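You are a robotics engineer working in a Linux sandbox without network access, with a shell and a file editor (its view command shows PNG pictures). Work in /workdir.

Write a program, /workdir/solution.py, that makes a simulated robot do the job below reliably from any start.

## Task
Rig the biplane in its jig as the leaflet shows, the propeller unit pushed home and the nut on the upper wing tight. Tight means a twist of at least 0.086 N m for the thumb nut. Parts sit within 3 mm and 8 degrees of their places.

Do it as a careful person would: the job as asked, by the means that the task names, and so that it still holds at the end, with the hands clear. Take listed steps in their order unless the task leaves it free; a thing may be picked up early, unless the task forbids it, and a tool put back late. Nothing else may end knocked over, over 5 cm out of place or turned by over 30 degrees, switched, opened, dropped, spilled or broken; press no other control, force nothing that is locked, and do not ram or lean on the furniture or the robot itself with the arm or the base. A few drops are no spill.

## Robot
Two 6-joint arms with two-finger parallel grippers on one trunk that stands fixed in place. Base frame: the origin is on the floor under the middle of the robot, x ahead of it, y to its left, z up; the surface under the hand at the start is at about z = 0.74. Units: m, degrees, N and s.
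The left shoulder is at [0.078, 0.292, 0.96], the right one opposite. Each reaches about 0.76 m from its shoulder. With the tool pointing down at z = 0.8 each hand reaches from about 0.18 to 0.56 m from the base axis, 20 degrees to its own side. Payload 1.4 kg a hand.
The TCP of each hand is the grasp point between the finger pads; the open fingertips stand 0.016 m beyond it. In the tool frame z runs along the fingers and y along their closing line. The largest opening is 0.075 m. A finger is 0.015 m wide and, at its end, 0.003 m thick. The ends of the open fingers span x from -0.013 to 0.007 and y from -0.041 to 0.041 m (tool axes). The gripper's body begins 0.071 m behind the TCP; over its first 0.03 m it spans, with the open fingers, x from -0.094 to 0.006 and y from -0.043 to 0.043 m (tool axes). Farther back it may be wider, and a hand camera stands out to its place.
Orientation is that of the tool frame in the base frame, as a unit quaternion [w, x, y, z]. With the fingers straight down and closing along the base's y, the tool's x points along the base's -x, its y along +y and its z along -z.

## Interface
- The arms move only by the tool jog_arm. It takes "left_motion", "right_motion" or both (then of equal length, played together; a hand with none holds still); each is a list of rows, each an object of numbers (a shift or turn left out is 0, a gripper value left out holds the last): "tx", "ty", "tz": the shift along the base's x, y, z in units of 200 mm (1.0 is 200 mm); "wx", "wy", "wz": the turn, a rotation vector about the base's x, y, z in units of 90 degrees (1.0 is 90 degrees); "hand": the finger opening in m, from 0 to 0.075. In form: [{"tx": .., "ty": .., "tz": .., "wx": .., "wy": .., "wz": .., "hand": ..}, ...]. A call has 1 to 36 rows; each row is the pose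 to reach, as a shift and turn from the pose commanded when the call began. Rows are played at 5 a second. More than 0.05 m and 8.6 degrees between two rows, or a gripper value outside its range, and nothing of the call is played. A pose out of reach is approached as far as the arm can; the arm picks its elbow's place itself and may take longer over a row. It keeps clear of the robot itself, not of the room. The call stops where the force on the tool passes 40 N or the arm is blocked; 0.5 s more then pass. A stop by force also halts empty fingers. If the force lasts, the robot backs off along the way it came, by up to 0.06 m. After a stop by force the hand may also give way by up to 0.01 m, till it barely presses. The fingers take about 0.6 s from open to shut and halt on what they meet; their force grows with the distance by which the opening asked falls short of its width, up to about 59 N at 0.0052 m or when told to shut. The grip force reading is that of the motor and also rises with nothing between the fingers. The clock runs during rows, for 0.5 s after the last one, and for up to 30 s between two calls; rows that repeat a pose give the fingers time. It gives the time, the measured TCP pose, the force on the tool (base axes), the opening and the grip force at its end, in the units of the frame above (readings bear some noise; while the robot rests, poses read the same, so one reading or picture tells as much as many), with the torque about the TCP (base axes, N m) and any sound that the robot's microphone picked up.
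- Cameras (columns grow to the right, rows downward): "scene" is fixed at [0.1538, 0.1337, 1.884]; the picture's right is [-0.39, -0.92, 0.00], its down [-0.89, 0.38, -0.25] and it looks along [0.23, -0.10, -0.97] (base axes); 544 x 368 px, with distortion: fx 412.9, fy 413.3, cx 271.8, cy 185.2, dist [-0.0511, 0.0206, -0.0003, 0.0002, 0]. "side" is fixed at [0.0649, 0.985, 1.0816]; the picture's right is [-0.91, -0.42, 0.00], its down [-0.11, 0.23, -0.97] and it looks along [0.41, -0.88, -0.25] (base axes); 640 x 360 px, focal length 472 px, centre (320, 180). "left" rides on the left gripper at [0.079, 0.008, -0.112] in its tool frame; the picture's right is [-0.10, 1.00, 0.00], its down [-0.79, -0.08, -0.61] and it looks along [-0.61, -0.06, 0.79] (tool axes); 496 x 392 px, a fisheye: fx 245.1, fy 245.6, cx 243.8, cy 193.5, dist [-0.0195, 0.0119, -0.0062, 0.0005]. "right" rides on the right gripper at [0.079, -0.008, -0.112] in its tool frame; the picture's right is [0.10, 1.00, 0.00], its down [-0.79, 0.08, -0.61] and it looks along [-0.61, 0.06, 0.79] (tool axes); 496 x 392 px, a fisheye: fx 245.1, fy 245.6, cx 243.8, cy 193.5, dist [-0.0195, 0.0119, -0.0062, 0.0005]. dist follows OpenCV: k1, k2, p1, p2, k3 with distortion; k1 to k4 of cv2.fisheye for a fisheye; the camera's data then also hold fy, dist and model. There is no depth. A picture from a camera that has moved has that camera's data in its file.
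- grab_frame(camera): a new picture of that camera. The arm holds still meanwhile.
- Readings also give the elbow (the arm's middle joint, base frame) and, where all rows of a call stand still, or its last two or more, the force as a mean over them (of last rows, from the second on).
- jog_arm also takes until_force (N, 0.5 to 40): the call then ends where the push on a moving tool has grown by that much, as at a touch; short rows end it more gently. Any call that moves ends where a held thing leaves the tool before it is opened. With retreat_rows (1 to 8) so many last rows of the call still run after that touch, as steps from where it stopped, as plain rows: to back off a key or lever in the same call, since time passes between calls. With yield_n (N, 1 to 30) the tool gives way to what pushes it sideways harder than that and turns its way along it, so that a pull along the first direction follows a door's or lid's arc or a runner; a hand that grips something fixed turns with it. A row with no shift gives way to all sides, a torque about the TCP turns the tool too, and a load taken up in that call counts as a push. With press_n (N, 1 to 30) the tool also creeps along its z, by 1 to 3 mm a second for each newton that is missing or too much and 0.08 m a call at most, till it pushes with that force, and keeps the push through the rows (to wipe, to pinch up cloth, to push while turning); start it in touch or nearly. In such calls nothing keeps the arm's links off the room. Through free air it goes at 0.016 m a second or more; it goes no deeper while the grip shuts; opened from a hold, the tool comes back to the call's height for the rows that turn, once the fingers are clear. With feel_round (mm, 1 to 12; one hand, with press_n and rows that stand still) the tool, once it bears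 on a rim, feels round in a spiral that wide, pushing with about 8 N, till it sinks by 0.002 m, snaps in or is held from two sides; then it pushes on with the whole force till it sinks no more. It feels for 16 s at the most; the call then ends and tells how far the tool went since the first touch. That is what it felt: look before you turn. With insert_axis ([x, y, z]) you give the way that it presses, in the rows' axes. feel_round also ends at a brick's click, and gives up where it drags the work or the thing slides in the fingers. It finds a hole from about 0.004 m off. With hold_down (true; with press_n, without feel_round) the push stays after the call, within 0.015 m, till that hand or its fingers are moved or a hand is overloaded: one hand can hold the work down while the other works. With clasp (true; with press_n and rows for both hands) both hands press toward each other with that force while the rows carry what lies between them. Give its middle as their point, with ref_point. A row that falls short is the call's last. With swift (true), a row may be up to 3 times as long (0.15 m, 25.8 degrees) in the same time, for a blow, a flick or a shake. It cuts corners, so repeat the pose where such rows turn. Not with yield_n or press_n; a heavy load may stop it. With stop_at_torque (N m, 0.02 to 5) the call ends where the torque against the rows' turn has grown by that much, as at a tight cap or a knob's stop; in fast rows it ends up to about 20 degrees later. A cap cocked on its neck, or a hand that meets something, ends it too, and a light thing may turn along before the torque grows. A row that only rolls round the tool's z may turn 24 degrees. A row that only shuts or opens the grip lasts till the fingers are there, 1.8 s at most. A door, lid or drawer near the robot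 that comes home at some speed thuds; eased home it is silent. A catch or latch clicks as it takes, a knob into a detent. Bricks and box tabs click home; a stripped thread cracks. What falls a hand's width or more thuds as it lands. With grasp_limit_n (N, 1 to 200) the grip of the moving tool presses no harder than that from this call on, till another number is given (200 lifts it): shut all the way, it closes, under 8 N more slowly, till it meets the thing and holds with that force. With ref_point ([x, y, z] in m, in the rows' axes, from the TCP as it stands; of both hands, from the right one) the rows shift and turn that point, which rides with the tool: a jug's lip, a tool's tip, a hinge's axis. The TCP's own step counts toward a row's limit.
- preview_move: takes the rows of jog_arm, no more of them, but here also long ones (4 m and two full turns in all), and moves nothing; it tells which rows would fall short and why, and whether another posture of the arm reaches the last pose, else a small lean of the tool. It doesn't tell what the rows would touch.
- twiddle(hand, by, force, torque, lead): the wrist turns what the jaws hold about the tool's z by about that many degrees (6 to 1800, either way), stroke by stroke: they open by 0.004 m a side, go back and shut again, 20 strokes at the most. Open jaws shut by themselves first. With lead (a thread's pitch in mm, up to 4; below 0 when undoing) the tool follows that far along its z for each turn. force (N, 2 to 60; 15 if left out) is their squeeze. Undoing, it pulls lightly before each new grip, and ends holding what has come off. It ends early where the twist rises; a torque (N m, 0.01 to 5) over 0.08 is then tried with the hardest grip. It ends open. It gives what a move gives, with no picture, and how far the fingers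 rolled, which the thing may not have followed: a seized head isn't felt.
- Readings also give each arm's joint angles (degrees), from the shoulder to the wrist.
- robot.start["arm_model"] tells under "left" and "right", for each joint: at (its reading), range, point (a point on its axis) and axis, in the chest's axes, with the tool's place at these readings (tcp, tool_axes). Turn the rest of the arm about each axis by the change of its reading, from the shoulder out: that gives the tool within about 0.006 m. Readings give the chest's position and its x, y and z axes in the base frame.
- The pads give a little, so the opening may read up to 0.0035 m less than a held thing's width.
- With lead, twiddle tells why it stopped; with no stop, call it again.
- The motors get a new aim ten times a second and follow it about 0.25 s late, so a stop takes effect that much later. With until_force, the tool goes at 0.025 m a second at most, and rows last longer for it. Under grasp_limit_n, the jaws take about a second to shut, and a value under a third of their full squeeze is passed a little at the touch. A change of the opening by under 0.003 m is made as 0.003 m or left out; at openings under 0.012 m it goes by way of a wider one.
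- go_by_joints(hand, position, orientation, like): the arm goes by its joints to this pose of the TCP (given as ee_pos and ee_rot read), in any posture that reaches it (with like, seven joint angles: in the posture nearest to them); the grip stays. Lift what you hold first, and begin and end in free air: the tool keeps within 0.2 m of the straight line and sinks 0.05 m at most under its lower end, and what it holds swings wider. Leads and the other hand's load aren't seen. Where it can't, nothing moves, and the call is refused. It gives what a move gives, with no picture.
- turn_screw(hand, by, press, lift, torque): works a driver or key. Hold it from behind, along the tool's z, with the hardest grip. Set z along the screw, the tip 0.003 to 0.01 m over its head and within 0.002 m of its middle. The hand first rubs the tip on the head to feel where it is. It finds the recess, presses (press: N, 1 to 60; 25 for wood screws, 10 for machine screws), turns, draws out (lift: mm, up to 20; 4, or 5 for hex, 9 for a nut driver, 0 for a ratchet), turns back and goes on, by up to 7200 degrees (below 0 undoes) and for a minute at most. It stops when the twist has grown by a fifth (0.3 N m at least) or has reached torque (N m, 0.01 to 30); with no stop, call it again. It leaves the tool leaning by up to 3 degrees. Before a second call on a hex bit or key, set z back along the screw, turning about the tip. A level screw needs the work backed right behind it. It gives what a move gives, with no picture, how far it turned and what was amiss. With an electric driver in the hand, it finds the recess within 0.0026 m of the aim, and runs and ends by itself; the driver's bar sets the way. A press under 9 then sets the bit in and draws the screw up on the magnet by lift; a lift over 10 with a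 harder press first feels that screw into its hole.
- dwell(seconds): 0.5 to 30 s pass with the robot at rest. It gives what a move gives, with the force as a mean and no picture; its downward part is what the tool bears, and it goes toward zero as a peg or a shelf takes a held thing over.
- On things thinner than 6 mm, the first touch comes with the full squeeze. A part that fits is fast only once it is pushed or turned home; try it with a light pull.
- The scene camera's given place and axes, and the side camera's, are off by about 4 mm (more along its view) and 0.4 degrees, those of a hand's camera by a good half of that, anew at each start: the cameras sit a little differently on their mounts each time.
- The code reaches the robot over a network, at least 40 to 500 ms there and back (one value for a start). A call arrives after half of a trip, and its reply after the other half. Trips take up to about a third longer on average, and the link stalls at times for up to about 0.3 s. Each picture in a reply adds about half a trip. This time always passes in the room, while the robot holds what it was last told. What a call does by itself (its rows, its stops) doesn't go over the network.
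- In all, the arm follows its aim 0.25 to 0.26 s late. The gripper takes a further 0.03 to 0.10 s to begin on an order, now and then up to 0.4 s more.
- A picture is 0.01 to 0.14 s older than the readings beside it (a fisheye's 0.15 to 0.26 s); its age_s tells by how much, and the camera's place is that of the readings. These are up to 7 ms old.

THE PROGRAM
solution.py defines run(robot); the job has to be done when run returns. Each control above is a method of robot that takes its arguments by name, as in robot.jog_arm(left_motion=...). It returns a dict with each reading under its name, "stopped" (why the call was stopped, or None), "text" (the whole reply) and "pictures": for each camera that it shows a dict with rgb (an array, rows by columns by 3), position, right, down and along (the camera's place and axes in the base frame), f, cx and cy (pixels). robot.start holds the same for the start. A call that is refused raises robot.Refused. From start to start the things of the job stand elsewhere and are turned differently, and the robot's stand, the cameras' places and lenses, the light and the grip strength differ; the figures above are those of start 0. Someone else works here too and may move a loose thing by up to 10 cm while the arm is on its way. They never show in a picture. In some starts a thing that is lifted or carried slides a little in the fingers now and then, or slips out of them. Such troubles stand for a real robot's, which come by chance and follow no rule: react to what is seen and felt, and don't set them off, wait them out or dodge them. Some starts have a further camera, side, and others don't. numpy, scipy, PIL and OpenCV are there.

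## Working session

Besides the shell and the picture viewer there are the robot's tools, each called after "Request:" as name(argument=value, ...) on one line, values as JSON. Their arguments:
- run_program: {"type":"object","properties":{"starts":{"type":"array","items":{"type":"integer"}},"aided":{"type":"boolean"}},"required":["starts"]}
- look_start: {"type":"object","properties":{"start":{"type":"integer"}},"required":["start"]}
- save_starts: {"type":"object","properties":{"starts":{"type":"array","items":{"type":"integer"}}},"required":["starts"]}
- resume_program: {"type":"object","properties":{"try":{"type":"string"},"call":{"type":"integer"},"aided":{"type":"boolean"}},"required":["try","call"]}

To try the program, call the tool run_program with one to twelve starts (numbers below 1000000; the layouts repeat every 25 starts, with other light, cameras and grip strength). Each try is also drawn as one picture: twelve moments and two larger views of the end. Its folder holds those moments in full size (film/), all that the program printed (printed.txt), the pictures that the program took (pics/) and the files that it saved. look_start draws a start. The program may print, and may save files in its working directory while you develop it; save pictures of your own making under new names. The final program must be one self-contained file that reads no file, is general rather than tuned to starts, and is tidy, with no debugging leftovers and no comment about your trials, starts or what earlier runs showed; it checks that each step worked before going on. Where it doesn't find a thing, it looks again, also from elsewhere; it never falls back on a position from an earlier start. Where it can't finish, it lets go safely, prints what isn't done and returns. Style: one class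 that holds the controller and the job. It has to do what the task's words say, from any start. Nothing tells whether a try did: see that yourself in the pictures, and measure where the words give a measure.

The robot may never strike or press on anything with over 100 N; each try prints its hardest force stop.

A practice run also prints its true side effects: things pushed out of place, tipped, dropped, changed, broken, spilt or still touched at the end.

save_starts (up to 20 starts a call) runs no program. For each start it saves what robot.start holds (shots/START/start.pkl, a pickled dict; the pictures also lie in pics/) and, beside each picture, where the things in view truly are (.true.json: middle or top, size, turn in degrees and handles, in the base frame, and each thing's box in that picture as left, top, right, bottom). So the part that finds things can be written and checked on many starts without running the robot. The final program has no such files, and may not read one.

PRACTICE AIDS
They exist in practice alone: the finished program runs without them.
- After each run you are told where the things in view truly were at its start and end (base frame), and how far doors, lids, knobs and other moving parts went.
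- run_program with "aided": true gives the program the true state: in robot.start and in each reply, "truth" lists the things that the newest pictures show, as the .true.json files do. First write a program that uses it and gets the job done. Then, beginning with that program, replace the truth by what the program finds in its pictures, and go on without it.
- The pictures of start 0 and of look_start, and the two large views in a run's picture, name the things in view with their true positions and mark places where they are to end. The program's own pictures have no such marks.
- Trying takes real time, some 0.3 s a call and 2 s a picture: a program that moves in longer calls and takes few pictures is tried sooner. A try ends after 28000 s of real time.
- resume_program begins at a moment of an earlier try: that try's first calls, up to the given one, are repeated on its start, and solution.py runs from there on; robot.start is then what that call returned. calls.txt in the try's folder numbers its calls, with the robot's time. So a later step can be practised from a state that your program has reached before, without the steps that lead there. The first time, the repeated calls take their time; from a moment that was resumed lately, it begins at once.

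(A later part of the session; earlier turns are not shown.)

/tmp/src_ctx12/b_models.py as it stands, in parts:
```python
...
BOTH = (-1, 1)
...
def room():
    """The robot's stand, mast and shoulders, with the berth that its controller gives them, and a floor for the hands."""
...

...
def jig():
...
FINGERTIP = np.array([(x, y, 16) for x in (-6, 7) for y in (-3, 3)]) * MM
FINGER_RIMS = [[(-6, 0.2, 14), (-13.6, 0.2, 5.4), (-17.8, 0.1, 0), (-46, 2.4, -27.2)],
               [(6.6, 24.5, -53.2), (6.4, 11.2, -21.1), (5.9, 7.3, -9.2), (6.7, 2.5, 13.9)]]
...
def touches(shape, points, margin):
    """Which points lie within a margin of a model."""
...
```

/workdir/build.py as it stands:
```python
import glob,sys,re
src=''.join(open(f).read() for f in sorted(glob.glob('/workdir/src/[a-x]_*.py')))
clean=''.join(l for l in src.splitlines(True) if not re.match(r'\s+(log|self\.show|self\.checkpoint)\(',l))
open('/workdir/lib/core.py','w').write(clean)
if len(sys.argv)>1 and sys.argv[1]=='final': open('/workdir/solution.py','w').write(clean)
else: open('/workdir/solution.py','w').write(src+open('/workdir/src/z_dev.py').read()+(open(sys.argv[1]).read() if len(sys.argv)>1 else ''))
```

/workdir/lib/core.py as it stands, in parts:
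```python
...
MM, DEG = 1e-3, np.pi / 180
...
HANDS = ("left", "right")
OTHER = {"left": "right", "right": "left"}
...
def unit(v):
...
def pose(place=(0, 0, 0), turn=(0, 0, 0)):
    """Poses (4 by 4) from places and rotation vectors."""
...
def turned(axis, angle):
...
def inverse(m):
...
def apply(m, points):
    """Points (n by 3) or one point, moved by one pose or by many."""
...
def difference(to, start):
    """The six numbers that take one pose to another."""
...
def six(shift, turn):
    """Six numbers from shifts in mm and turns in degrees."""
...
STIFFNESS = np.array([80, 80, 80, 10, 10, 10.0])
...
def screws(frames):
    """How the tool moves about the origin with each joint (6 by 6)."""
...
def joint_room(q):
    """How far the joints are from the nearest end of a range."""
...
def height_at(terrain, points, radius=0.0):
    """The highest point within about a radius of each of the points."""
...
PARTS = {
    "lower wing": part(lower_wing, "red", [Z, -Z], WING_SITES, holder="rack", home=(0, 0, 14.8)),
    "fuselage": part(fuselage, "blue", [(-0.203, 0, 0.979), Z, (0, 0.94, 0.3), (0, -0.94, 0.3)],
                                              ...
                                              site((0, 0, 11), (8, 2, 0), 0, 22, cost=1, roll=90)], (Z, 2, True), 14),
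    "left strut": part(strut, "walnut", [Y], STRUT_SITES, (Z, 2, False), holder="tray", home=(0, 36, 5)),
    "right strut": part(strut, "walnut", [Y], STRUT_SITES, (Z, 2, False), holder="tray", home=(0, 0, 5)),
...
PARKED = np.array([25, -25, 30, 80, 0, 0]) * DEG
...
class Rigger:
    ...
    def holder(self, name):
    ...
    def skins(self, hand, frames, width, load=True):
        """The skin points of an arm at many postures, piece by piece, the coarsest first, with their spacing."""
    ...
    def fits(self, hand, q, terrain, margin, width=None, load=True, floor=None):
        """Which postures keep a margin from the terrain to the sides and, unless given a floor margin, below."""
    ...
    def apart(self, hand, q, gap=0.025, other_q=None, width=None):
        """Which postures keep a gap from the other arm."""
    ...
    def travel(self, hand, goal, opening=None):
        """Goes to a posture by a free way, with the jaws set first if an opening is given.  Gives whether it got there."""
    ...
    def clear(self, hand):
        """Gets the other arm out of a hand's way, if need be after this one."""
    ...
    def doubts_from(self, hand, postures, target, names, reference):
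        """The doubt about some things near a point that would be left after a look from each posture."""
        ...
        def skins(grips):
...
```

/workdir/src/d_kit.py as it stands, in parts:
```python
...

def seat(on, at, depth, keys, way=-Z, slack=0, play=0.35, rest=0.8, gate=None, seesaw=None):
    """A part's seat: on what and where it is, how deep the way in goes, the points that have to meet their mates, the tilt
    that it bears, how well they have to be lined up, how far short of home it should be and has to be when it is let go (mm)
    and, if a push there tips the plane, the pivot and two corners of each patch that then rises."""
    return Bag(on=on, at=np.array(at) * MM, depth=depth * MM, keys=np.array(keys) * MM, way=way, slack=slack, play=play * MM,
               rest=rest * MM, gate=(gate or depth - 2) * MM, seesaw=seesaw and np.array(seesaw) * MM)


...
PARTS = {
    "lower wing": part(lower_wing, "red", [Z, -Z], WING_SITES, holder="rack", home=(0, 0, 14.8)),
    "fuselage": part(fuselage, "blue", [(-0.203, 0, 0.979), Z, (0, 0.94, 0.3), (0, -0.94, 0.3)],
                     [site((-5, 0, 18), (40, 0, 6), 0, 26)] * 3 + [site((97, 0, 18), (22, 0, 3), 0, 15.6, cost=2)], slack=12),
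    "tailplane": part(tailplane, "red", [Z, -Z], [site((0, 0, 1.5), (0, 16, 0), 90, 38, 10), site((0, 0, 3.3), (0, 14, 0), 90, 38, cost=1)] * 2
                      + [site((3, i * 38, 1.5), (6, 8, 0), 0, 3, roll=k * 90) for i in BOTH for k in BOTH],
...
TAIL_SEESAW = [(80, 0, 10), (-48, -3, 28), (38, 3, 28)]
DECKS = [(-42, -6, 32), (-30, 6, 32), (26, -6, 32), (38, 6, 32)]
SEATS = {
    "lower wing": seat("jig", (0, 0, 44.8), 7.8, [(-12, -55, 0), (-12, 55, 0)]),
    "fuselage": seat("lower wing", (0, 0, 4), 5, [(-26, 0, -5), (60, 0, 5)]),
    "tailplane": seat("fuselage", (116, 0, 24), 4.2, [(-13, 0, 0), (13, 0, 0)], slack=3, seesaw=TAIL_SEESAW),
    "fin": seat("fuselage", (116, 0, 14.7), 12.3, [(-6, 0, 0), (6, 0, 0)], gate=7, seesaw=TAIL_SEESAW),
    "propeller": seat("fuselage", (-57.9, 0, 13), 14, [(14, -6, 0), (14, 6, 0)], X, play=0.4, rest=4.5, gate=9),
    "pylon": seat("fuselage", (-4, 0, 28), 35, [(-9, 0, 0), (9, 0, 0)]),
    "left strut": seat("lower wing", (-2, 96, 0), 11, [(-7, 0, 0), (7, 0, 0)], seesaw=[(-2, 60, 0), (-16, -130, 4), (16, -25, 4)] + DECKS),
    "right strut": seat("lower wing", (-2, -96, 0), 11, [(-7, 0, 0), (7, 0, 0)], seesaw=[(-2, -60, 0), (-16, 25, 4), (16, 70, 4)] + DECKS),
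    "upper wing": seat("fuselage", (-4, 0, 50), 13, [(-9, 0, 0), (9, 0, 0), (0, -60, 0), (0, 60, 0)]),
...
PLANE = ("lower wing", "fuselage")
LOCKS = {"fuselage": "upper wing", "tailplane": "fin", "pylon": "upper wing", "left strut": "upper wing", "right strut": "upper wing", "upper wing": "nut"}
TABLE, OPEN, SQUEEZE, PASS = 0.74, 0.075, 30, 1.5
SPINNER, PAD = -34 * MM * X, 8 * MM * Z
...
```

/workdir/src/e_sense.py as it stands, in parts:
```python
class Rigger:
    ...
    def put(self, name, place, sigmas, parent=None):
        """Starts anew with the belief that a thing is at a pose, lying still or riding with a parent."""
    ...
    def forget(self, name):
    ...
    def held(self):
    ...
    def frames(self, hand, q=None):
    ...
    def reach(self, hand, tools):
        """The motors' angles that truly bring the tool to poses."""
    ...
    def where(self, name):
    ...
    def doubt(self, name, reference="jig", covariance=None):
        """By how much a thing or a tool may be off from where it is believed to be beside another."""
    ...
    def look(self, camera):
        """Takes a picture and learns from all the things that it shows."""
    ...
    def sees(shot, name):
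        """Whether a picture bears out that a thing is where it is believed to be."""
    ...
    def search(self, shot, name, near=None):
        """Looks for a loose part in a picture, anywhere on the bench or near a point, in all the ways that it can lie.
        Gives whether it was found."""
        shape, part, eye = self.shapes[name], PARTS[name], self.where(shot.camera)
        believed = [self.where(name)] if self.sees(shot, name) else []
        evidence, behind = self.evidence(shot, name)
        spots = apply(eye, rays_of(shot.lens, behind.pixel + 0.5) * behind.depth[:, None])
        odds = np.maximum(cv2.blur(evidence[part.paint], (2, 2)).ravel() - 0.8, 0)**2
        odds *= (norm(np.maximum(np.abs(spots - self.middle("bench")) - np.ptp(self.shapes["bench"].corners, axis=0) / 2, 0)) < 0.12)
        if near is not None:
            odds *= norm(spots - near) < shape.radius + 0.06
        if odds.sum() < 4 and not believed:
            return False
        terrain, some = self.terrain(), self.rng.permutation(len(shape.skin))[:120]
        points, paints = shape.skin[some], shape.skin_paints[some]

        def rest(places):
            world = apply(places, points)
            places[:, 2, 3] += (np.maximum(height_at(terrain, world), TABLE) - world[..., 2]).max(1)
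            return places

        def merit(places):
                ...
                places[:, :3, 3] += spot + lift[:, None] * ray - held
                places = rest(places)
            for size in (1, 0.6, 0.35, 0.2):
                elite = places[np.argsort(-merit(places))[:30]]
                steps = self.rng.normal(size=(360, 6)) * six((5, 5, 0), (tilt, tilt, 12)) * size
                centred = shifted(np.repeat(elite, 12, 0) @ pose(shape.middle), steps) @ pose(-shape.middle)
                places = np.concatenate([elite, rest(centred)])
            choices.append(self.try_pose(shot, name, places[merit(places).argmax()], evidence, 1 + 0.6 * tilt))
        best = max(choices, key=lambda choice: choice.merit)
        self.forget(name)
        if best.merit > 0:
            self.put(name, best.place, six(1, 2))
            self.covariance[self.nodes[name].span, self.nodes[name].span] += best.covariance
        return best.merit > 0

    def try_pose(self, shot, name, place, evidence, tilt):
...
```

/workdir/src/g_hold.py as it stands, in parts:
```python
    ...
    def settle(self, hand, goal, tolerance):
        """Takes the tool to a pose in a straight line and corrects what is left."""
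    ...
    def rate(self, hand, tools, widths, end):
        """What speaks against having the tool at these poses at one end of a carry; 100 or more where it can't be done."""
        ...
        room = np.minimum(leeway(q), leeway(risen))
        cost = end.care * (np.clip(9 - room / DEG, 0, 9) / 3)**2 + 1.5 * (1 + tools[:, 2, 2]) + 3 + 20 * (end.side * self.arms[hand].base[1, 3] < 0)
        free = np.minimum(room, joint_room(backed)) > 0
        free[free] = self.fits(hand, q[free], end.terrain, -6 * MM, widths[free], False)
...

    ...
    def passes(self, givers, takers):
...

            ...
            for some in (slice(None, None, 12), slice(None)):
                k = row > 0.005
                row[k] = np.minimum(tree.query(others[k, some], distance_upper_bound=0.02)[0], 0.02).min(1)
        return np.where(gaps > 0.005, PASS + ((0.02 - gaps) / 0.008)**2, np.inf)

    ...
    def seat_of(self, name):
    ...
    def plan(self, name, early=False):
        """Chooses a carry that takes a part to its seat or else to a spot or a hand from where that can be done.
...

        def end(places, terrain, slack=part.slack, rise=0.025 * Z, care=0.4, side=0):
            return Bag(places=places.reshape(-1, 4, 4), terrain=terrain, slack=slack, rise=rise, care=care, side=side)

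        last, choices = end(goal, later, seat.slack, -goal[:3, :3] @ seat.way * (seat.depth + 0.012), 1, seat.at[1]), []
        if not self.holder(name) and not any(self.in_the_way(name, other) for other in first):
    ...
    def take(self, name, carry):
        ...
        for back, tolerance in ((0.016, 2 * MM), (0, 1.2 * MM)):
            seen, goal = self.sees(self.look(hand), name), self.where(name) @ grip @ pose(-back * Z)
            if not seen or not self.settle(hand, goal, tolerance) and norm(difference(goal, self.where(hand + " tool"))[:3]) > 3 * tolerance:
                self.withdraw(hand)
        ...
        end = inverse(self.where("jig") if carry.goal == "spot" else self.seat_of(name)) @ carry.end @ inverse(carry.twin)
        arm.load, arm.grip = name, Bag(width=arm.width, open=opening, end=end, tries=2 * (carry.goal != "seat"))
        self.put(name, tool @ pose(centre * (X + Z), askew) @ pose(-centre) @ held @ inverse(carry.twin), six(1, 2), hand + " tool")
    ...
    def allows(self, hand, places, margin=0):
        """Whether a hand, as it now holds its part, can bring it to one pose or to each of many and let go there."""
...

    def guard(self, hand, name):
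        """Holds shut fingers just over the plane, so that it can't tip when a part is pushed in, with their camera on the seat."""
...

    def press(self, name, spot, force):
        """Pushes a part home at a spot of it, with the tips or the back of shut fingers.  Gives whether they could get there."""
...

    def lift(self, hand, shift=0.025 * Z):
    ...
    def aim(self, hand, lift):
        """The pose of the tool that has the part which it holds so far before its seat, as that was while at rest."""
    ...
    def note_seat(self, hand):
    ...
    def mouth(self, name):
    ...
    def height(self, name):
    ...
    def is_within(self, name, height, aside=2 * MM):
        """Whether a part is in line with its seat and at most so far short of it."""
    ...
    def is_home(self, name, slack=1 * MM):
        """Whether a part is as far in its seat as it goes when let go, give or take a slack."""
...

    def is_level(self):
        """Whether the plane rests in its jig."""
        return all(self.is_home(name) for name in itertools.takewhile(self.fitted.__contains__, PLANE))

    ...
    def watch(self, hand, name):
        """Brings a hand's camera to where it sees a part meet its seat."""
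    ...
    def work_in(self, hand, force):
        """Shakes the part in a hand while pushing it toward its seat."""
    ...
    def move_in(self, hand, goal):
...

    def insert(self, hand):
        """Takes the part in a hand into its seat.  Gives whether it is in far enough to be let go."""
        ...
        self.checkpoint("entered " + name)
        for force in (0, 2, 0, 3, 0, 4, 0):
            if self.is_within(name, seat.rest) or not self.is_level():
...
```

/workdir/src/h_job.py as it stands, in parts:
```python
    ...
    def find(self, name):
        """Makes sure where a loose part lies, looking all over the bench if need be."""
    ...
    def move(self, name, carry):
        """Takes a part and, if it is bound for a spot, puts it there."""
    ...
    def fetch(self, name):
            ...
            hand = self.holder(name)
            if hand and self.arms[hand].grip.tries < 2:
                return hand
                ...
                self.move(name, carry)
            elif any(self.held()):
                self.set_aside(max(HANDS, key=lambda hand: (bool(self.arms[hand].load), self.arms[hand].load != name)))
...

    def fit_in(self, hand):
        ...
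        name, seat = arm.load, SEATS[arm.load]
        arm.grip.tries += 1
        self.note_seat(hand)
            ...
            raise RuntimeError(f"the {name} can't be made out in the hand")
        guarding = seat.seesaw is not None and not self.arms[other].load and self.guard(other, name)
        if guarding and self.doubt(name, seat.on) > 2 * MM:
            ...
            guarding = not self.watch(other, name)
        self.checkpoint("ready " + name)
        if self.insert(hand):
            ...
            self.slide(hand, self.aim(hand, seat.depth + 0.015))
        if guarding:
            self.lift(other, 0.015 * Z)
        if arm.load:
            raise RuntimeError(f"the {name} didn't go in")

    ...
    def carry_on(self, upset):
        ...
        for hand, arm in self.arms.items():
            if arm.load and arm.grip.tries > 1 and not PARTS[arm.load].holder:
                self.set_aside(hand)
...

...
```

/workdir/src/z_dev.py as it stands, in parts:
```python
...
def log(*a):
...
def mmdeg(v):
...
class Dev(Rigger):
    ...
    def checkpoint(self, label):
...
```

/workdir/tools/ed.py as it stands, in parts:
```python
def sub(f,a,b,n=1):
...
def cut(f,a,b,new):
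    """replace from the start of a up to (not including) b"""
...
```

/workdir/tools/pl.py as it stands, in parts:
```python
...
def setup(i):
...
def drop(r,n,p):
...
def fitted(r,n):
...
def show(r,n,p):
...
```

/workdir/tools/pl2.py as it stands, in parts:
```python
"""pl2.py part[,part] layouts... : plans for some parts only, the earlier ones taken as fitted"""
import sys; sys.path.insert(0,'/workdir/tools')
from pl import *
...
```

```bash
cd /workdir; export OMP_NUM_THREADS=1 OPENBLAS_NUM_THREADS=1; sed -n '/def evidence/,/def search/p' src/e_sense.py; cat > /tmp/e.py <<'E'
import sys; sys.path.insert(0,'/workdir/tools')
from ed import *
sub('g_hold.py',' + 3 + 20 * (end.side * self.arms[hand].base[1, 3] < 0)',' + 3')
sub('g_hold.py','care=0.4, side=0):','care=0.4):')
sub('g_hold.py','care=care, side=side)','care=care)')
sub('g_hold.py',', 1, seat.at[1]), []',', 1), []')
sub('g_hold.py','k = row > 0.005','k = row > 0.008')
sub('g_hold.py','np.where(gaps > 0.005, PASS + ((0.02 - gaps) / 0.008)**2, np.inf)','np.where(gaps > 0.008, PASS + ((0.02 - gaps) / 0.006)**2, np.inf)')
sub('g_hold.py','tries=2 * (carry.goal != "seat"))','tries=TRIES * (carry.goal == "seat"))')
cut('g_hold.py','    def guard(self','    def press(self','''    def stops(self, name):
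        """Poses of shut fingers, in the frame of what bears a seat, that keep the plane from tipping under a push there:
        just over a side that would rise or just under an edge that would sink."""
        n, seat = 40000, SEATS[name]
        pivot, patches = seat.seesaw[0], self.rng.choice(seat.seesaw[1:].reshape(-1, 2, 3), n)
        spots, outward = self.rng.uniform(patches[:, 0], patches[:, 1]), unit((seat.at - pivot) * (X + Y))
        ratios = (seat.at - pivot) @ outward / ((pivot - spots) @ outward)
        under, (headings, rolls), share = ratios < 0, self.rng.uniform(-np.pi, np.pi, (2, n)), self.rng.random(n)
        leans, rolls = np.where(under, 60 + 22 * share, 78 * np.sqrt(share)) * DEG, np.where(under, np.pi / 2 * np.sign(rolls) + rolls - np.pi / 2 * np.sign(rolls) * 1 - (rolls - np.pi / 2 * np.sign(rolls)) * 0.85, rolls)
        tools = turned(Z, headings) @ turned(Y, np.pi - leans) @ turned(Z, rolls)
        tips = apply(tools, FINGERTIP)
        tools[:, :3, 3] = spots - np.where(under[:, None], tips.mean(1), tips[np.arange(n), tips[..., 2].argmin(1)]) + 1.3 * MM * Z
        backs = apply(tools[under], FINGER_BACKS)
        covered = touches(self.shapes[seat.on], backs * (X + Y) + 1 * MM * Z, 0)
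        tools[under, 2, 3] -= np.where(covered, backs[..., 2], -1).max(1) + 1.6 * MM
        away = np.where(under[:, None], -unit(tools[:, :3, 2] * (X + Y)), Z)
        return Bag(tool=tools, spot=spots, ratio=np.abs(ratios), away=away, room=np.where(under, 0.014, 0.003))

    def guard(self, hand, name):
        """Keeps the plane from tipping when a part is pushed in, with the hand's camera on the seat.  Gives the shift that ends this."""
        stops, on, other, terrain = self.stops(name), SEATS[name].on, OTHER[hand], self.terrain()

        def tools(k, lifts):
            return self.where(on) @ pose(lifts[k, None] * stops.away[k]) @ stops.tool[k]

        q, near, far = (self.reach(hand, tools(slice(None), lifts)) for lifts in (0 * stops.room, stops.room, stops.room + 0.012))
        k = np.flatnonzero(np.minimum(joint_room(q), joint_room(far)) > 5 * DEG)
        k = k[self.fits(hand, near[k], terrain, 5 * MM, 0, floor=2 * MM)]
        candidates = k[self.fits(hand, q[k], self.terrain(*PLANE), 5 * MM, 0)]
        for gap in (0.018, 0.012, 0.007):
            k = candidates
            for postures, other_q in ((q, None), (far, None), (q, self.reach(other, self.aim(other, 0)))):
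                k = k[self.apart(hand, postures[k], gap, other_q, 0)]
            if len(k) > 8:
                break
        twists = screws(self.frames(hand, q[k]))
        levers = twists[:, 2] + np.cross(twists[:, 3:].swapaxes(1, 2), apply(self.where(on), stops.spot[k])[:, None])[..., 2]
        gives = stops.ratio[k] * (1.3 * MM + 2.5 * stops.ratio[k] * (levers**2 / STIFFNESS).sum(1))
        firm = np.argsort(gives * self.rng.uniform(1, 2.5, len(k)))[:40]
        costs = self.doubts_from(hand, q[k[firm]], self.mouth(name), [name], on) + 0.15 * gives[firm]
        log("guard", len(k), gap, np.sort(costs)[:3] / MM, gives[firm][np.argsort(costs)][:3] / MM)
        best = next((i for i in k[firm][np.argsort(costs)][:4] if self.travel(hand, far[i], 0)), None)
        if best is None:
            return None
        for lifts, tolerance in ((stops.room + 0.005, 2.5 * MM), (0 * stops.room, 1.2 * MM)):
            self.look(hand)
            self.settle(hand, tools(best, lifts), tolerance)
        log("guarding at", stops.spot[best] / MM, "way", stops.tool[best, :3, 2], mmdeg(difference(self.where(hand + " tool"), tools(best, lifts))))
        return self.where(on)[:3, :3] @ stops.away[best] * (stops.room[best] + 0.012)

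''')
sub('g_hold.py','''        leans, rolls = np.where(under, 60 + 22 * share, 78 * np.sqrt(share)) * DEG, np.where(under, np.pi / 2 * np.sign(rolls) + rolls - np.pi / 2 * np.sign(rolls) * 1 - (rolls - np.pi / 2 * np.sign(rolls)) * 0.85, rolls)
''','''        leans = np.where(under, 60 + 22 * share, 78 * np.sqrt(share)) * DEG
        rolls = np.where(under, 0.15 * rolls + 0.85 * np.sign(rolls) * np.pi / 2, rolls)
''')
sub('b_models.py','FINGER_RIMS =','FINGER_BACKS = np.array([(x, k * (3 + 0.175 * back), 16 - back) for x in (-6, 7) for k in BOTH for back in range(17)]) * MM\nFINGER_RIMS =')
sub('d_kit.py','''DECKS = [(-42, -6, 32), (-30, 6, 32), (26, -6, 32), (38, 6, 32)]
''','''WING_SEESAW = np.array([(-2, 60, 0), (-16, -70, 4), (16, -25, 4), (-42, -6, 32), (-30, 6, 32), (26, -6, 32), (38, 6, 32),
                        (-20.5, 112, 0), (-20, 128, 0), (-18, 131, 0), (14, 132.5, 0)])
''')
sub('d_kit.py','seesaw=[(-2, 60, 0), (-16, -130, 4), (16, -25, 4)] + DECKS)','seesaw=WING_SEESAW)')
sub('d_kit.py','seesaw=[(-2, -60, 0), (-16, 25, 4), (16, 70, 4)] + DECKS)','seesaw=WING_SEESAW * (1, -1, 1))')
sub('d_kit.py','seesaw=seesaw and np.array(seesaw) * MM)','seesaw=np.array(seesaw) * MM)')
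sub('d_kit.py','gate=None, seesaw=None):','gate=None, seesaw=()):')
sub('d_kit.py','the pivot and two corners of each patch that then rises."""','the pivot and two corners of each patch where that can be stopped."""')
sub('d_kit.py','TABLE, OPEN, SQUEEZE, PASS = 0.74, 0.075, 30, 1.5','TABLE, OPEN, SQUEEZE, PASS, TRIES = 0.74, 0.075, 30, 1.5, 3')
sub('g_hold.py','''    def is_level(self):
        """Whether the plane rests in its jig."""
        return all(self.is_home(name) for name''','''    def is_level(self, slack=1 * MM):
        """Whether the plane rests in its jig."""
        return all(self.is_home(name, slack) for name''')
cut('g_hold.py','        for force in (0, 2, 0, 3, 0, 4, 0):',None,'''        for force in (0, 2, 0, 3, 0, 3, 0):
            if self.is_within(name, seat.rest) or not self.ease(hand, 3.5 * MM):
                break
            if force:
                self.work_in(hand, force)
            elif self.is_level():
                self.move_in(hand, pose(-0.7 * MM * Z) @ self.aim(hand, 0))
        self.ease(hand, 1 * MM)
        return self.is_within(name, seat.gate, 3 * MM)
''')
sub('g_hold.py','''    def insert(self, hand):''','''    def ease(self, hand, slack):
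        """Lets the plane come back if the part in a hand has tipped it by more than a slack.  Gives whether it is level."""
        if not self.is_level(slack):
            self.move_in(hand, self.aim(hand, max(self.height(self.arms[hand].load), 0)))
        return self.is_level(slack)

    def insert(self, hand):''')
cut('h_job.py','            if hand and self.arms[hand].grip.tries < 2:','            elif any(self.held()):','''            if hand and self.arms[hand].grip.tries:
                return hand
            if not hand:
                self.find(name)
            carry = self.plan(name)
            if carry:
                self.move(name, carry)
            elif hand and PARTS[name].holder and self.allows(hand, self.seat_of(name) @ self.arms[hand].grip.end):
                return hand
''')
cut('h_job.py','        arm.grip.tries += 1','        self.look(hand)\n        self.watch','''        tries, arm.grip.tries = arm.grip.tries, 0
        self.note_seat(hand)
        if not (self.allows(hand, self.seat_of(name) @ arm.grip.end) and self.clear(hand)
                and self.travel(hand, self.reach(hand, self.aim(hand, seat.depth + 0.012)))):
            raise RuntimeError(f"there is no way to the seat of the {name}")
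        arm.grip.tries = max(tries - 1, 0)
''')
cut('h_job.py','        guarding = seat.seesaw','        self.checkpoint("ready','''        retreat = self.guard(other, name) if len(seat.seesaw) and not self.arms[other].load else None
        if retreat is not None and self.doubt(name, seat.on) > 2 * MM:
            self.lift(other, retreat)
            self.watch(other, name)
            retreat = None
''')
sub('h_job.py','''        if guarding:
            self.lift(other, 0.015 * Z)
''','''        if retreat is not None:
            self.lift(other, retreat)
''')
sub('h_job.py','if arm.load and arm.grip.tries > 1 and not','if arm.load and not arm.grip.tries and not')
sub('e_sense.py','''        believed = [self.where(name)] if self.sees(shot, name) else []
''','''        believed = [self.where(name)] if self.sees(shot, name) else []
        before = self.state.copy(), self.covariance.copy(), Bag(**vars(self.nodes[name])), list(self.present)
''')
sub('e_sense.py','''        if odds.sum() < 4 and not believed:
            return False
''','')
sub('e_sense.py','''        best = max(choices, key=lambda choice: choice.merit)
        self.forget(name)
        if best.merit > 0:
            self.put(name, best.place, six(1, 2))
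            self.covariance[self.nodes[name].span, self.nodes[name].span] += best.covariance
        return best.merit > 0
''','''        best = max(choices, key=lambda choice: choice.merit, default=Bag(merit=0))
        self.state, self.covariance, self.nodes[name], self.present = before
        if best.merit > 0:
            self.put(name, best.place, six(1, 2))
            self.covariance[self.nodes[name].span, self.nodes[name].span] += best.covariance
        return best.merit > 0
''')
E
python3 /tmp/e.py && python3 build.py; grep -n "tries\|\.search(" src/*.py | cut -c1-170; sed -n '/def riders/,/def flex/p' src/e_sense.py
```

```text
    def evidence(self, shot, name):
        """For each of a part's paints, how much better each pixel fits it than what lies behind; and that scene."""
        self.forget(name)
        behind = self.render(shot, 2)
        expected = tone(behind.colour).reshape(behind.grid + (3,))
        seen = tone(cv2.blur(shot.image, (2, 2), anchor=(0, 0))[::2, ::2]) - shot.tint
        usual = np.nan_to_num([mismatch(seen, np.roll(expected, (i, j), (0, 1))) for i, j in ((0, 0), (1, 0), (-1, 0), (0, 1), (0, -1))], nan=3).min(0)
        usable = ~behind.vague.reshape(behind.grid)
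        return {paint: np.clip(np.minimum(usual, 6) - np.minimum(mismatch(seen, tone(0.9 * np.array(PAINTS[paint]))), 6), -4, 4) * usable
                for paint in set(self.shapes[name].paints)}, behind

    def search(self, shot, name, near=None):
src/g_hold.py:293:        arm.load, arm.grip = name, Bag(width=arm.width, open=opening, end=end, tries=TRIES * (carry.goal == "seat"))
src/h_job.py:61:                self.search(shot, name)
src/h_job.py:87:                if not self.search(shot, name, target):
src/h_job.py:103:        if self.search(self.look("scene"), name) and self.inspect(name):
src/h_job.py:110:                if self.search(self.look(hand), name) and self.inspect(name):
src/h_job.py:124:            if hand and self.arms[hand].grip.tries:
src/h_job.py:143:        tries, arm.grip.tries = arm.grip.tries, 0
src/h_job.py:148:        arm.grip.tries = max(tries - 1, 0)
src/h_job.py:233:            if arm.load and not arm.grip.tries and not PARTS[arm.load].holder:
src/z_dev.py:75:        found = super().search(shot, name, *a, **k)
    def riders(self, *names):
        """Some things and all that is fitted on them."""
        on_top = [other for other in self.fitted if self.nodes[other].parent in names]
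        return list(names) + (self.riders(*on_top) if on_top else [])

    def flex(self, hand, q):
```

```bash
cd /workdir; export OMP_NUM_THREADS=1 OPENBLAS_NUM_THREADS=1; cat > tools/gd.py <<'E'
"""gd.py part layouts... : plan, hover, and find a guard (offline)"""
import sys; sys.path.insert(0,'/workdir/tools')
from pl import *
n=sys.argv[1].replace('_',' ')
for i in map(int,sys.argv[2:]):
    r=setup(i); t=time.time(); o=[]
    for k in list(PARTS)[:list(PARTS).index(n)]: fitted(r,k)
    for h in HANDS: r.arms[h].q=PARKED*[np.sign(r.arms[h].base[1,3]),1,1,1,1,1]
    for k in range(5):
        p=r.plan(n); o.append(show(r,n,p))
        if p is None or p.goal=='seat': break
        drop(r,n,p)
    if p is None or p.goal!='seat': print(i,o); continue
    h=HANDS[p.hand]; a=r.arms[h]; g=r.holder(n)
    if g: r.arms[g].load=None; r.arms[g].q=PARKED*[np.sign(r.arms[g].base[1,3]),1,1,1,1,1]
    hov=pose((SEATS[n].depth+.012)*Z)@p.end
    a.q=r.reach(h,hov@p.tool); a.load=n; a.width=p.width; r.put(n,hov@inverse(p.twin),six(1,1),h+' tool')
    a.grip=Bag(end=inverse(r.seat_of(n))@p.end@inverse(p.twin)); r.note_seat(h)
    o.append('q%s'%np.round(a.q/DEG).astype(int))
    last={}
    r.travel=lambda hand,q,*a: last.update(q=q) or True
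    r.look=lambda *a: None
    r.settle=lambda hand,goal,tol: last.update(goal=goal)
    od=r.doubts_from
    def df(hand,ps,*a):
        last['n']=len(ps); return od(hand,ps,*a)
    r.doubts_from=df
    ret=r.guard(OTHER[h],n)
    if ret is None: o.append('NO GUARD')
    else:
        m=inverse(r.where(SEATS[n].on))@last['goal']
        o.append('guard n%d at %s z%s x%s q%s'%(last['n'],np.round(m[:3,3]/MM).astype(int),np.round(m[:3,2],2),np.round(m[:3,0],1),np.round(last['q']/DEG).astype(int)))
    print(i,np.round(r.where('jig')[:2,3],2),' | '.join(o),'%.0fs'%(time.time()-t),flush=True)
E
(python3 tools/gd.py left_strut 0 1 2 3 4 5 6 7 8 9 10 11 12 > /tmp/o1 2>&1 &  python3 tools/gd.py left_strut 13 14 15 16 17 18 19 20 21 22 23 24 > /tmp/o2 2>&1; wait); cat /tmp/o1 /tmp/o2 | cut -c1-220
```

```text
0 [0.46 0.12] lef r 4 L70 | q[ 64  67 -44  14 -58  35] | guard n2 at [-28 142  -1] z[ 0.7  -0.62 -0.35] x[-0.7 -0.7 -0.1] q[ 22  45  52 -59 -57 -51] 5s
1 [0.42 0.02] lef r 1 L33 | q[ 54  51 -33  48 -27  49] | NO GUARD 2s
2 [ 0.46 -0.08] lef r 0 L25 | q[ 40  45 -23  46 -16  37] | guard n12 at [-33 133  -1] z[ 0.79 -0.39 -0.47] x[-0.4 -0.9  0.1] q[-30  46  59 -78   3 -99] 2s
3 [0.46 0.12] lef r 4 L70 | q[ 64  67 -44  14 -58  35] | guard n3 at [-28 142  -1] z[ 0.71 -0.59 -0.38] x[-0.7 -0.7 -0.2] q[ 21  43  53 -57 -54 -45] 5s
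4 [ 0.42 -0.08] lef r 0 L5 | q[ 39  53 -37  69  -3  39] | guard n7 at [-44   4  47] z[ 0.81 -0.26 -0.52] x[-0.1  0.8 -0.5] q[-65  35  20 -15  39  23] 2s
5 [0.42 0.12] lef r 2 L66 | q[ 67  64 -39  23 -58  45] | NO GUARD 4s
6 [0.46 0.02] lef r 1 L38 | q[ 51  57 -40  45 -29  45] | guard n6 at [-32 134  -2] z[ 0.78 -0.38 -0.5 ] x[-0.5 -0.8 -0.2] q[ -9  39  65 -75 -15 -70] 2s
7 [ 0.42 -0.08] lef r 0 L13 | q[ 41  46 -24  58  -9  40] | guard n7 at [-45   4  48] z[ 0.79 -0.32 -0.53] x[-0.1  0.7 -0.7] q[-63  32  23 -18  34  15] 2s
8 [0.46 0.02] lef r 1 L38 | q[ 51  57 -40  45 -29  44] | guard n6 at [-49   4  46] z[ 0.88 -0.29 -0.37] x[-0.2  0.5 -0.8] q[-50  27  46 -50  29  14] 2s
9 [ 0.46 -0.03] lef r 0 L28 | q[ 45  53 -36  50 -20  41] | guard n9 at [-44   4  46] z[ 0.9  -0.19 -0.4 ] x[-0.1  0.8 -0.5] q[-57  36  28 -34  41  33] 2s
10 [0.42 0.06] lef r 1 L45 | q[ 61  58 -40  45 -38  51] | NO GUARD 2s
11 [0.42 0.02] lef r 1 L28 | q[ 53  56 -41  56 -22  49] | NO GUARD 2s
12 [ 0.46 -0.03] lef r 0 L28 | q[ 45  53 -36  50 -20  41] | guard n9 at [-44   4  46] z[ 0.9  -0.19 -0.4 ] x[-0.1  0.8 -0.5] q[-57  36  28 -34  41  33] 2s
13 [0.46 0.02] lef r 1 L38 | q[ 51  57 -40  45 -29  45] | guard n6 at [-49   4  46] z[ 0.88 -0.29 -0.37] x[-0.2  0.5 -0.8] q[-50  27  46 -50  29  14] 2s
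14 [ 0.46 -0.03] lef r 0 L28 | q[ 45  53 -36  50 -20  41] | guard n9 at [-44   4  46] z[ 0.9  -0.19 -0.4 ] x[-0.1  0.8 -0.5] q[-57  36  28 -34  41  33] 2s
15 [0.46 0.06] lef r 1 L55 | q[ 58  60 -38  29 -44  43] | NO GUARD 3s
16 [ 0.52 -0.03] lef r 1 L39 | q[ 44  53 -33  38 -26  37] | guard n11 at [-55  -1  45] z[ 0.92 -0.25 -0.31] x[-0.   0.7 -0.7] q[-53  40  26 -46  35  30] 2s
17 [0.46 0.02] lef r 1 L38 | q[ 51  57 -40  45 -29  44] | guard n6 at [-32 134  -2] z[ 0.78 -0.38 -0.5 ] x[-0.5 -0.8 -0.2] q[ -9  39  65 -75 -15 -70] 2s
18 [0.42 0.12] lef r 2 L66 | q[ 67  64 -39  22 -58  44] | guard n2 at [-31 138  -3] z[ 0.66 -0.61 -0.44] x[-0.7 -0.7 -0.1] q[ 24  37  61 -49 -56 -37] 4s
19 [0.42 0.06] lef r 1 L48 | q[ 61  57 -36  40 -40  51] | NO GUARD 2s
20 [ 0.46 -0.08] lef r 0 L16 | q[ 38  54 -40  61 -10  37] | guard n12 at [-43  -2  46] z[ 0.82 -0.4  -0.4 ] x[ 0.   0.7 -0.7] q[-58  38  23 -37  29  29] 2s
21 [ 0.46 -0.08] lef r 0 L15 | q[ 38  54 -40  62 -10  37] | guard n16 at [-48  -1  47] z[ 0.79 -0.36 -0.5 ] x[ 0.   0.8 -0.6] q[-58  37  19 -23  29  30] 3s
22 [ 0.46 -0.03] lef r 0 L28 | q[ 45  53 -36  50 -20  41] | guard n9 at [-44   4  46] z[ 0.9  -0.19 -0.4 ] x[-0.1  0.8 -0.5] q[-57  36  28 -34  41  33] 2s
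23 [ 0.46 -0.08] lef r 0 L25 | q[ 40  45 -22  46 -16  37] | guard n12 at [-33 133  -1] z[ 0.79 -0.39 -0.47] x[-0.4 -0.9  0.1] q[-30  46  59 -78   3 -99] 2s
24 [0.46 0.12] lef r 3 L70 | q[ 64  68 -45  15 -57  35] | guard n2 at [-27 143  -1] z[ 0.6  -0.64 -0.48] x[-0.8 -0.6 -0.2] q[ 20  38  45 -29 -54 -31] 5s
```

```bash
cd /workdir; export OMP_NUM_THREADS=1 OPENBLAS_NUM_THREADS=1; cat > /tmp/g2.py <<'E'
import sys; sys.path.insert(0,'/workdir/tools')
from pl import *
n='left strut'
for i in map(int,sys.argv[1:]):
    r=setup(i)
    for k in list(PARTS)[:list(PARTS).index(n)]: fitted(r,k)
    for h in HANDS: r.arms[h].q=PARKED*[np.sign(r.arms[h].base[1,3]),1,1,1,1,1]
    p=r.plan(n); h=HANDS[p.hand]; a=r.arms[h]
    hov=pose((SEATS[n].depth+.012)*Z)@p.end
    a.q=r.reach(h,hov@p.tool); a.load=n; a.width=p.width; r.put(n,hov@inverse(p.twin),six(1,1),h+' tool')
    a.grip=Bag(end=inverse(r.seat_of(n))@p.end@inverse(p.twin)); r.note_seat(h)
    s=r.stops(n); hand='left'; T=r.terrain(); on='lower wing'
    tl=lambda l: r.where(on)@pose(l[:,None]*s.away)@s.tool
    q,near,far=(r.reach(hand,tl(l)) for l in(0*s.room,s.room,s.room+.012))
    under=s.room>.01
    def rep(t,k):
        u=k[under[k]]; z=s.tool[u,:3,2]; hd=np.degrees(np.arctan2(z[:,1],z[:,0]))
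        print('  ',t,'over',(~under[k]).sum(),'under',len(u),np.histogram(hd,np.arange(-135,46,15))[0])
    print(i)
    k=np.flatnonzero(np.minimum(joint_room(q),joint_room(far))>5*DEG); rep('reach',k)
    k=k[r.fits(hand,near[k],T,5*MM,0,floor=2*MM)]; rep('near ',k)
    k=k[r.fits(hand,q[k],r.terrain(*PLANE),5*MM,0)]; rep('final',k)
    for gap in(.018,.007):
        kk=k
        for ps,oq in((q,None),(far,None),(q,r.reach('right',r.aim('right',0)))): kk=kk[r.apart(hand,ps[kk],gap,oq,0)]
        rep('gap%.0f'%(gap/MM),kk)
E
python3 /tmp/g2.py 1 5 10 6 0
```

```text
1
   reach over 6782 under 1791 [  0  31 195 171 255 176  27   0  68 243 253 185]
   near  over 1607 under 0 [0 0 0 0 0 0 0 0 0 0 0 0]
   final over 1271 under 0 [0 0 0 0 0 0 0 0 0 0 0 0]
   gap18 over 0 under 0 [0 0 0 0 0 0 0 0 0 0 0 0]
   gap7 over 0 under 0 [0 0 0 0 0 0 0 0 0 0 0 0]
5
   reach over 7457 under 1726 [  0   0  58 197 193 243 146  10   0  44 207 225]
   near  over 1913 under 0 [0 0 0 0 0 0 0 0 0 0 0 0]
   final over 1481 under 0 [0 0 0 0 0 0 0 0 0 0 0 0]
   gap18 over 0 under 0 [0 0 0 0 0 0 0 0 0 0 0 0]
   gap7 over 0 under 0 [0 0 0 0 0 0 0 0 0 0 0 0]
10
   reach over 7394 under 1744 [  0   4 134 215 212 225  73   0   8 130 276 186]
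   near  over 1817 under 0 [0 0 0 0 0 0 0 0 0 0 0 0]
   final over 1412 under 0 [0 0 0 0 0 0 0 0 0 0 0 0]
   gap18 over 0 under 0 [0 0 0 0 0 0 0 0 0 0 0 0]
   gap7 over 0 under 0 [0 0 0 0 0 0 0 0 0 0 0 0]
6
   reach over 6217 under 2095 [  0   0 139 204 296 264 113  32  97 270 329 187]
   near  over 1527 under 8 [0 0 0 0 0 0 6 2 0 0 0 0]
   final over 1219 under 7 [0 0 0 0 0 0 5 2 0 0 0 0]
   gap18 over 0 under 1 [0 0 0 0 0 0 1 0 0 0 0 0]
   gap7 over 1 under 5 [0 0 0 0 0 0 3 2 0 0 0 0]
0
   reach over 7134 under 1855 [  0   0  10 175 197 301 210  51   7  78 230 249]
   near  over 1967 under 10 [0 0 0 0 0 1 6 3 0 0 0 0]
   final over 1562 under 8 [0 0 0 0 0 0 5 3 0 0 0 0]
   gap18 over 0 under 1 [0 0 0 0 0 0 1 0 0 0 0 0]
   gap7 over 0 under 2 [0 0 0 0 0 0 2 0 0 0 0 0]
```

```bash
cd /workdir; export OMP_NUM_THREADS=1 OPENBLAS_NUM_THREADS=1; cat >> /tmp/g2.py <<'E'
    k=np.flatnonzero((np.minimum(joint_room(q),joint_room(far))>5*DEG)&under)
    z=s.tool[k,:3,2]; hd=np.degrees(np.arctan2(z[:,1],z[:,0])); k=k[(hd>-110)&(hd<0)]
    fr=r.frames(hand,near[k])
    for piece,places in r.skins(hand,fr,np.zeros(len(k)),True):
        if piece.link>1:
            sp=piece.shape.spacing; P=apply(places,piece.shape.skin); c=(P[...,2]-height_at(T,P,5*MM+.45*sp)).min(1)-(2*MM+.25*max(sp-5*MM,0))
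            print(piece.link,piece.jaw,'%.1f'%(sp/MM),'pass %.2f'%(c>0).mean(),np.percentile(c,[10,50,90])/MM)
E
python3 /tmp/g2.py 1 | tail -16; sed -n '/^def robot_pieces/,/^def room/p' src/b_models.py | tail -12
```

```text
   near  over 1607 under 0 [0 0 0 0 0 0 0 0 0 0 0 0]
   final over 1271 under 0 [0 0 0 0 0 0 0 0 0 0 0 0]
   gap18 over 0 under 0 [0 0 0 0 0 0 0 0 0 0 0 0]
   gap7 over 0 under 0 [0 0 0 0 0 0 0 0 0 0 0 0]
2 0 40.0 pass 0.92 [ 85.54 129.57 149.53]
3 0 30.0 pass 0.88 [-7.93 33.7  52.5 ]
6 0 24.0 pass 0.93 [ 6.49 23.4  37.  ]
6 -1 14.0 pass 0.93 [16.32 26.11 30.98]
6 1 14.0 pass 0.83 [-4.59  9.61 17.82]
6 0 14.0 pass 0.35 [-16.84  -3.13   7.54]
6 0 12.0 pass 1.00 [40.73 57.55 74.79]
6 0 7.0 pass 1.00 [35.8  57.26 79.68]
6 -1 6.0 pass 0.72 [-13.83  18.26  23.39]
6 1 6.0 pass 0.79 [-18.    12.89  18.01]
6 -1 2.5 pass 0.03 [-21.41 -18.63 -15.27]
6 1 2.5 pass 0.02 [-23.62 -21.11 -16.59]




def touches(shape, points, margin):
    """Which points lie within a margin of a model."""
    flat, found = points.reshape(-1, 3), np.zeros(points.size // 3, bool)
    near = np.flatnonzero(((flat > shape.corners.min(0) - margin) & (flat < shape.corners.max(0) + margin)).all(1))
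    for solid in shape.solids:
        if not solid.flat:
            found[near] |= (flat[near] @ shape.normals[solid.faces].T < shape.offsets[solid.faces] + margin).all(1)
    return found.reshape(points.shape[:-1])
```

```bash
cd /workdir; export OMP_NUM_THREADS=1 OPENBLAS_NUM_THREADS=1; sed -i 's/room=np.where(under, 0.014, 0.003)/room=np.where(under, 0.019, 0.003)/' src/g_hold.py; python3 build.py; python3 /tmp/g2.py 1 5 10 0 | grep -v "^[0-9] "; (python3 tools/gd.py left_strut 0 1 2 4 5 6 > /tmp/o1 2>&1 &  python3 tools/gd.py left_strut 9 10 15 16 18 19 20 > /tmp/o2 2>&1; wait); cat /tmp/o1 /tmp/o2 | cut -c1-220
```

```text
1
   reach over 6782 under 1741 [  0  23 187 170 250 176  25   0  66 243 242 182]
   near  over 1607 under 130 [ 0  3 46 26 30 21  4  0  0  0  0  0]
   final over 1271 under 91 [ 0  2 35 18 20 14  2  0  0  0  0  0]
   gap18 over 0 under 91 [ 0  2 35 18 20 14  2  0  0  0  0  0]
   gap7 over 0 under 91 [ 0  2 35 18 20 14  2  0  0  0  0  0]
5
   reach over 7457 under 1660 [  0   0  42 190 193 233 146   8   0  44 202 218]
   near  over 1913 under 114 [ 0  0 14 31 23 38  8  0  0  0  0  0]
   final over 1481 under 76 [ 0  0  7 24  8 30  7  0  0  0  0  0]
   gap18 over 0 under 48 [ 0  0  0 23  8 17  0  0  0  0  0  0]
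   gap7 over 0 under 74 [ 0  0  7 24  8 29  6  0  0  0  0  0]
10
   reach over 7394 under 1697 [  0   3 120 215 207 224  71   0   5 130 268 182]
   near  over 1817 under 123 [ 0  0 32 34 33 22  2  0  0  0  0  0]
   final over 1412 under 81 [ 0  0 23 18 22 16  2  0  0  0  0  0]
   gap18 over 0 under 80 [ 0  0 23 18 22 16  1  0  0  0  0  0]
   gap7 over 0 under 81 [ 0  0 23 18 22 16  2  0  0  0  0  0]
0
   reach over 7134 under 1794 [  0   0   4 170 196 293 208  47   4  74 227 241]
   near  over 1967 under 188 [ 0  0  0 40 30 48 57 13  0  0  0  0]
   final over 1562 under 145 [ 0  0  0 28 21 34 49 13  0  0  0  0]
   gap18 over 0 under 72 [ 0  0  0 19 21 25  7  0  0  0  0  0]
   gap7 over 0 under 102 [ 0  0  0 27 21 34 20  0  0  0  0  0]
0 [0.46 0.12] lef r 4 L70 | q[ 64  67 -44  14 -58  35] | guard n40 at [  9 146  -4] z[ 0.17 -0.88 -0.44] x[-1.  -0.2 -0. ] q[ 19  65 -18  58 -63  19] 5s
1 [0.42 0.02] lef r 1 L33 | q[ 54  51 -33  48 -27  49] | guard n40 at [ 10 146  -4] z[ 0.13 -0.86 -0.49] x[-1.  -0.1 -0. ] q[  6  49  15  21 -61  -5] 3s
2 [ 0.46 -0.08] lef r 0 L25 | q[ 40  45 -23  46 -16  37] | guard n40 at [  8 146  -5] z[ 0.26 -0.84 -0.47] x[-0.9 -0.3  0. ] q[ -8  50  20 -20 -53 -47] 3s
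4 [ 0.42 -0.08] lef r 0 L5 | q[ 39  53 -37  69  -3  39] | guard n40 at [ 15 145  -3] z[-0.1  -0.87 -0.49] x[-1.   0.1 -0. ] q[ -9  57  -3  31 -61  -5] 3s
5 [0.42 0.12] lef r 2 L66 | q[ 67  64 -39  23 -58  45] | guard n40 at [ 11 146  -5] z[ 0.16 -0.85 -0.49] x[-1.  -0.2  0.1] q[ 21  57   0  50 -59  14] 5s
6 [0.46 0.02] lef r 1 L38 | q[ 51  57 -40  45 -29  45] | guard n40 at [ 10 146  -3] z[ 0.2  -0.87 -0.46] x[-1.  -0.1 -0.2] q[  6  52   7  16 -62  -5] 3s
9 [ 0.46 -0.03] lef r 0 L28 | q[ 45  53 -36  50 -20  41] | guard n40 at [  8 146  -5] z[ 0.26 -0.84 -0.47] x[-0.9 -0.3  0. ] q[ -1  50  19 -10 -57 -37] 3s
10 [0.42 0.06] lef r 1 L45 | q[ 61  58 -40  45 -38  51] | guard n40 at [ 10 146  -3] z[ 0.2  -0.87 -0.46] x[-1.  -0.1 -0.2] q[ 14  49  14  29 -63  13] 3s
15 [0.46 0.06] lef r 1 L55 | q[ 58  60 -38  29 -44  43] | guard n40 at [ 10 146  -3] z[ 0.16 -0.88 -0.46] x[-1.  -0.2 -0.1] q[ 12  59  -7  41 -63   8] 3s
16 [ 0.52 -0.03] lef r 1 L39 | q[ 44  53 -33  38 -26  37] | guard n40 at [  8 146  -3] z[ 0.16 -0.87 -0.47] x[-1.  -0.1 -0.1] q[ -1  60  -9  17 -60 -16] 3s
18 [0.42 0.12] lef r 2 L66 | q[ 67  64 -39  22 -58  44] | guard n40 at [  9 146  -4] z[ 0.18 -0.85 -0.5 ] x[-1.  -0.2 -0.1] q[ 21  54   3  48 -59  22] 5s
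19 [0.42 0.06] lef r 1 L48 | q[ 61  57 -36  40 -40  51] | guard n40 at [  7 145  -5] z[ 0.26 -0.85 -0.45] x[-1.  -0.3 -0. ] q[ 15  47  21  16 -64  -3] 3s
20 [ 0.46 -0.08] lef r 0 L16 | q[ 38  54 -40  61 -10  37] | guard n40 at [ 12 145  -4] z[ 0.01 -0.87 -0.49] x[-1.  -0.1  0.1] q[ -8  60  -8  23 -60 -22] 3s
```

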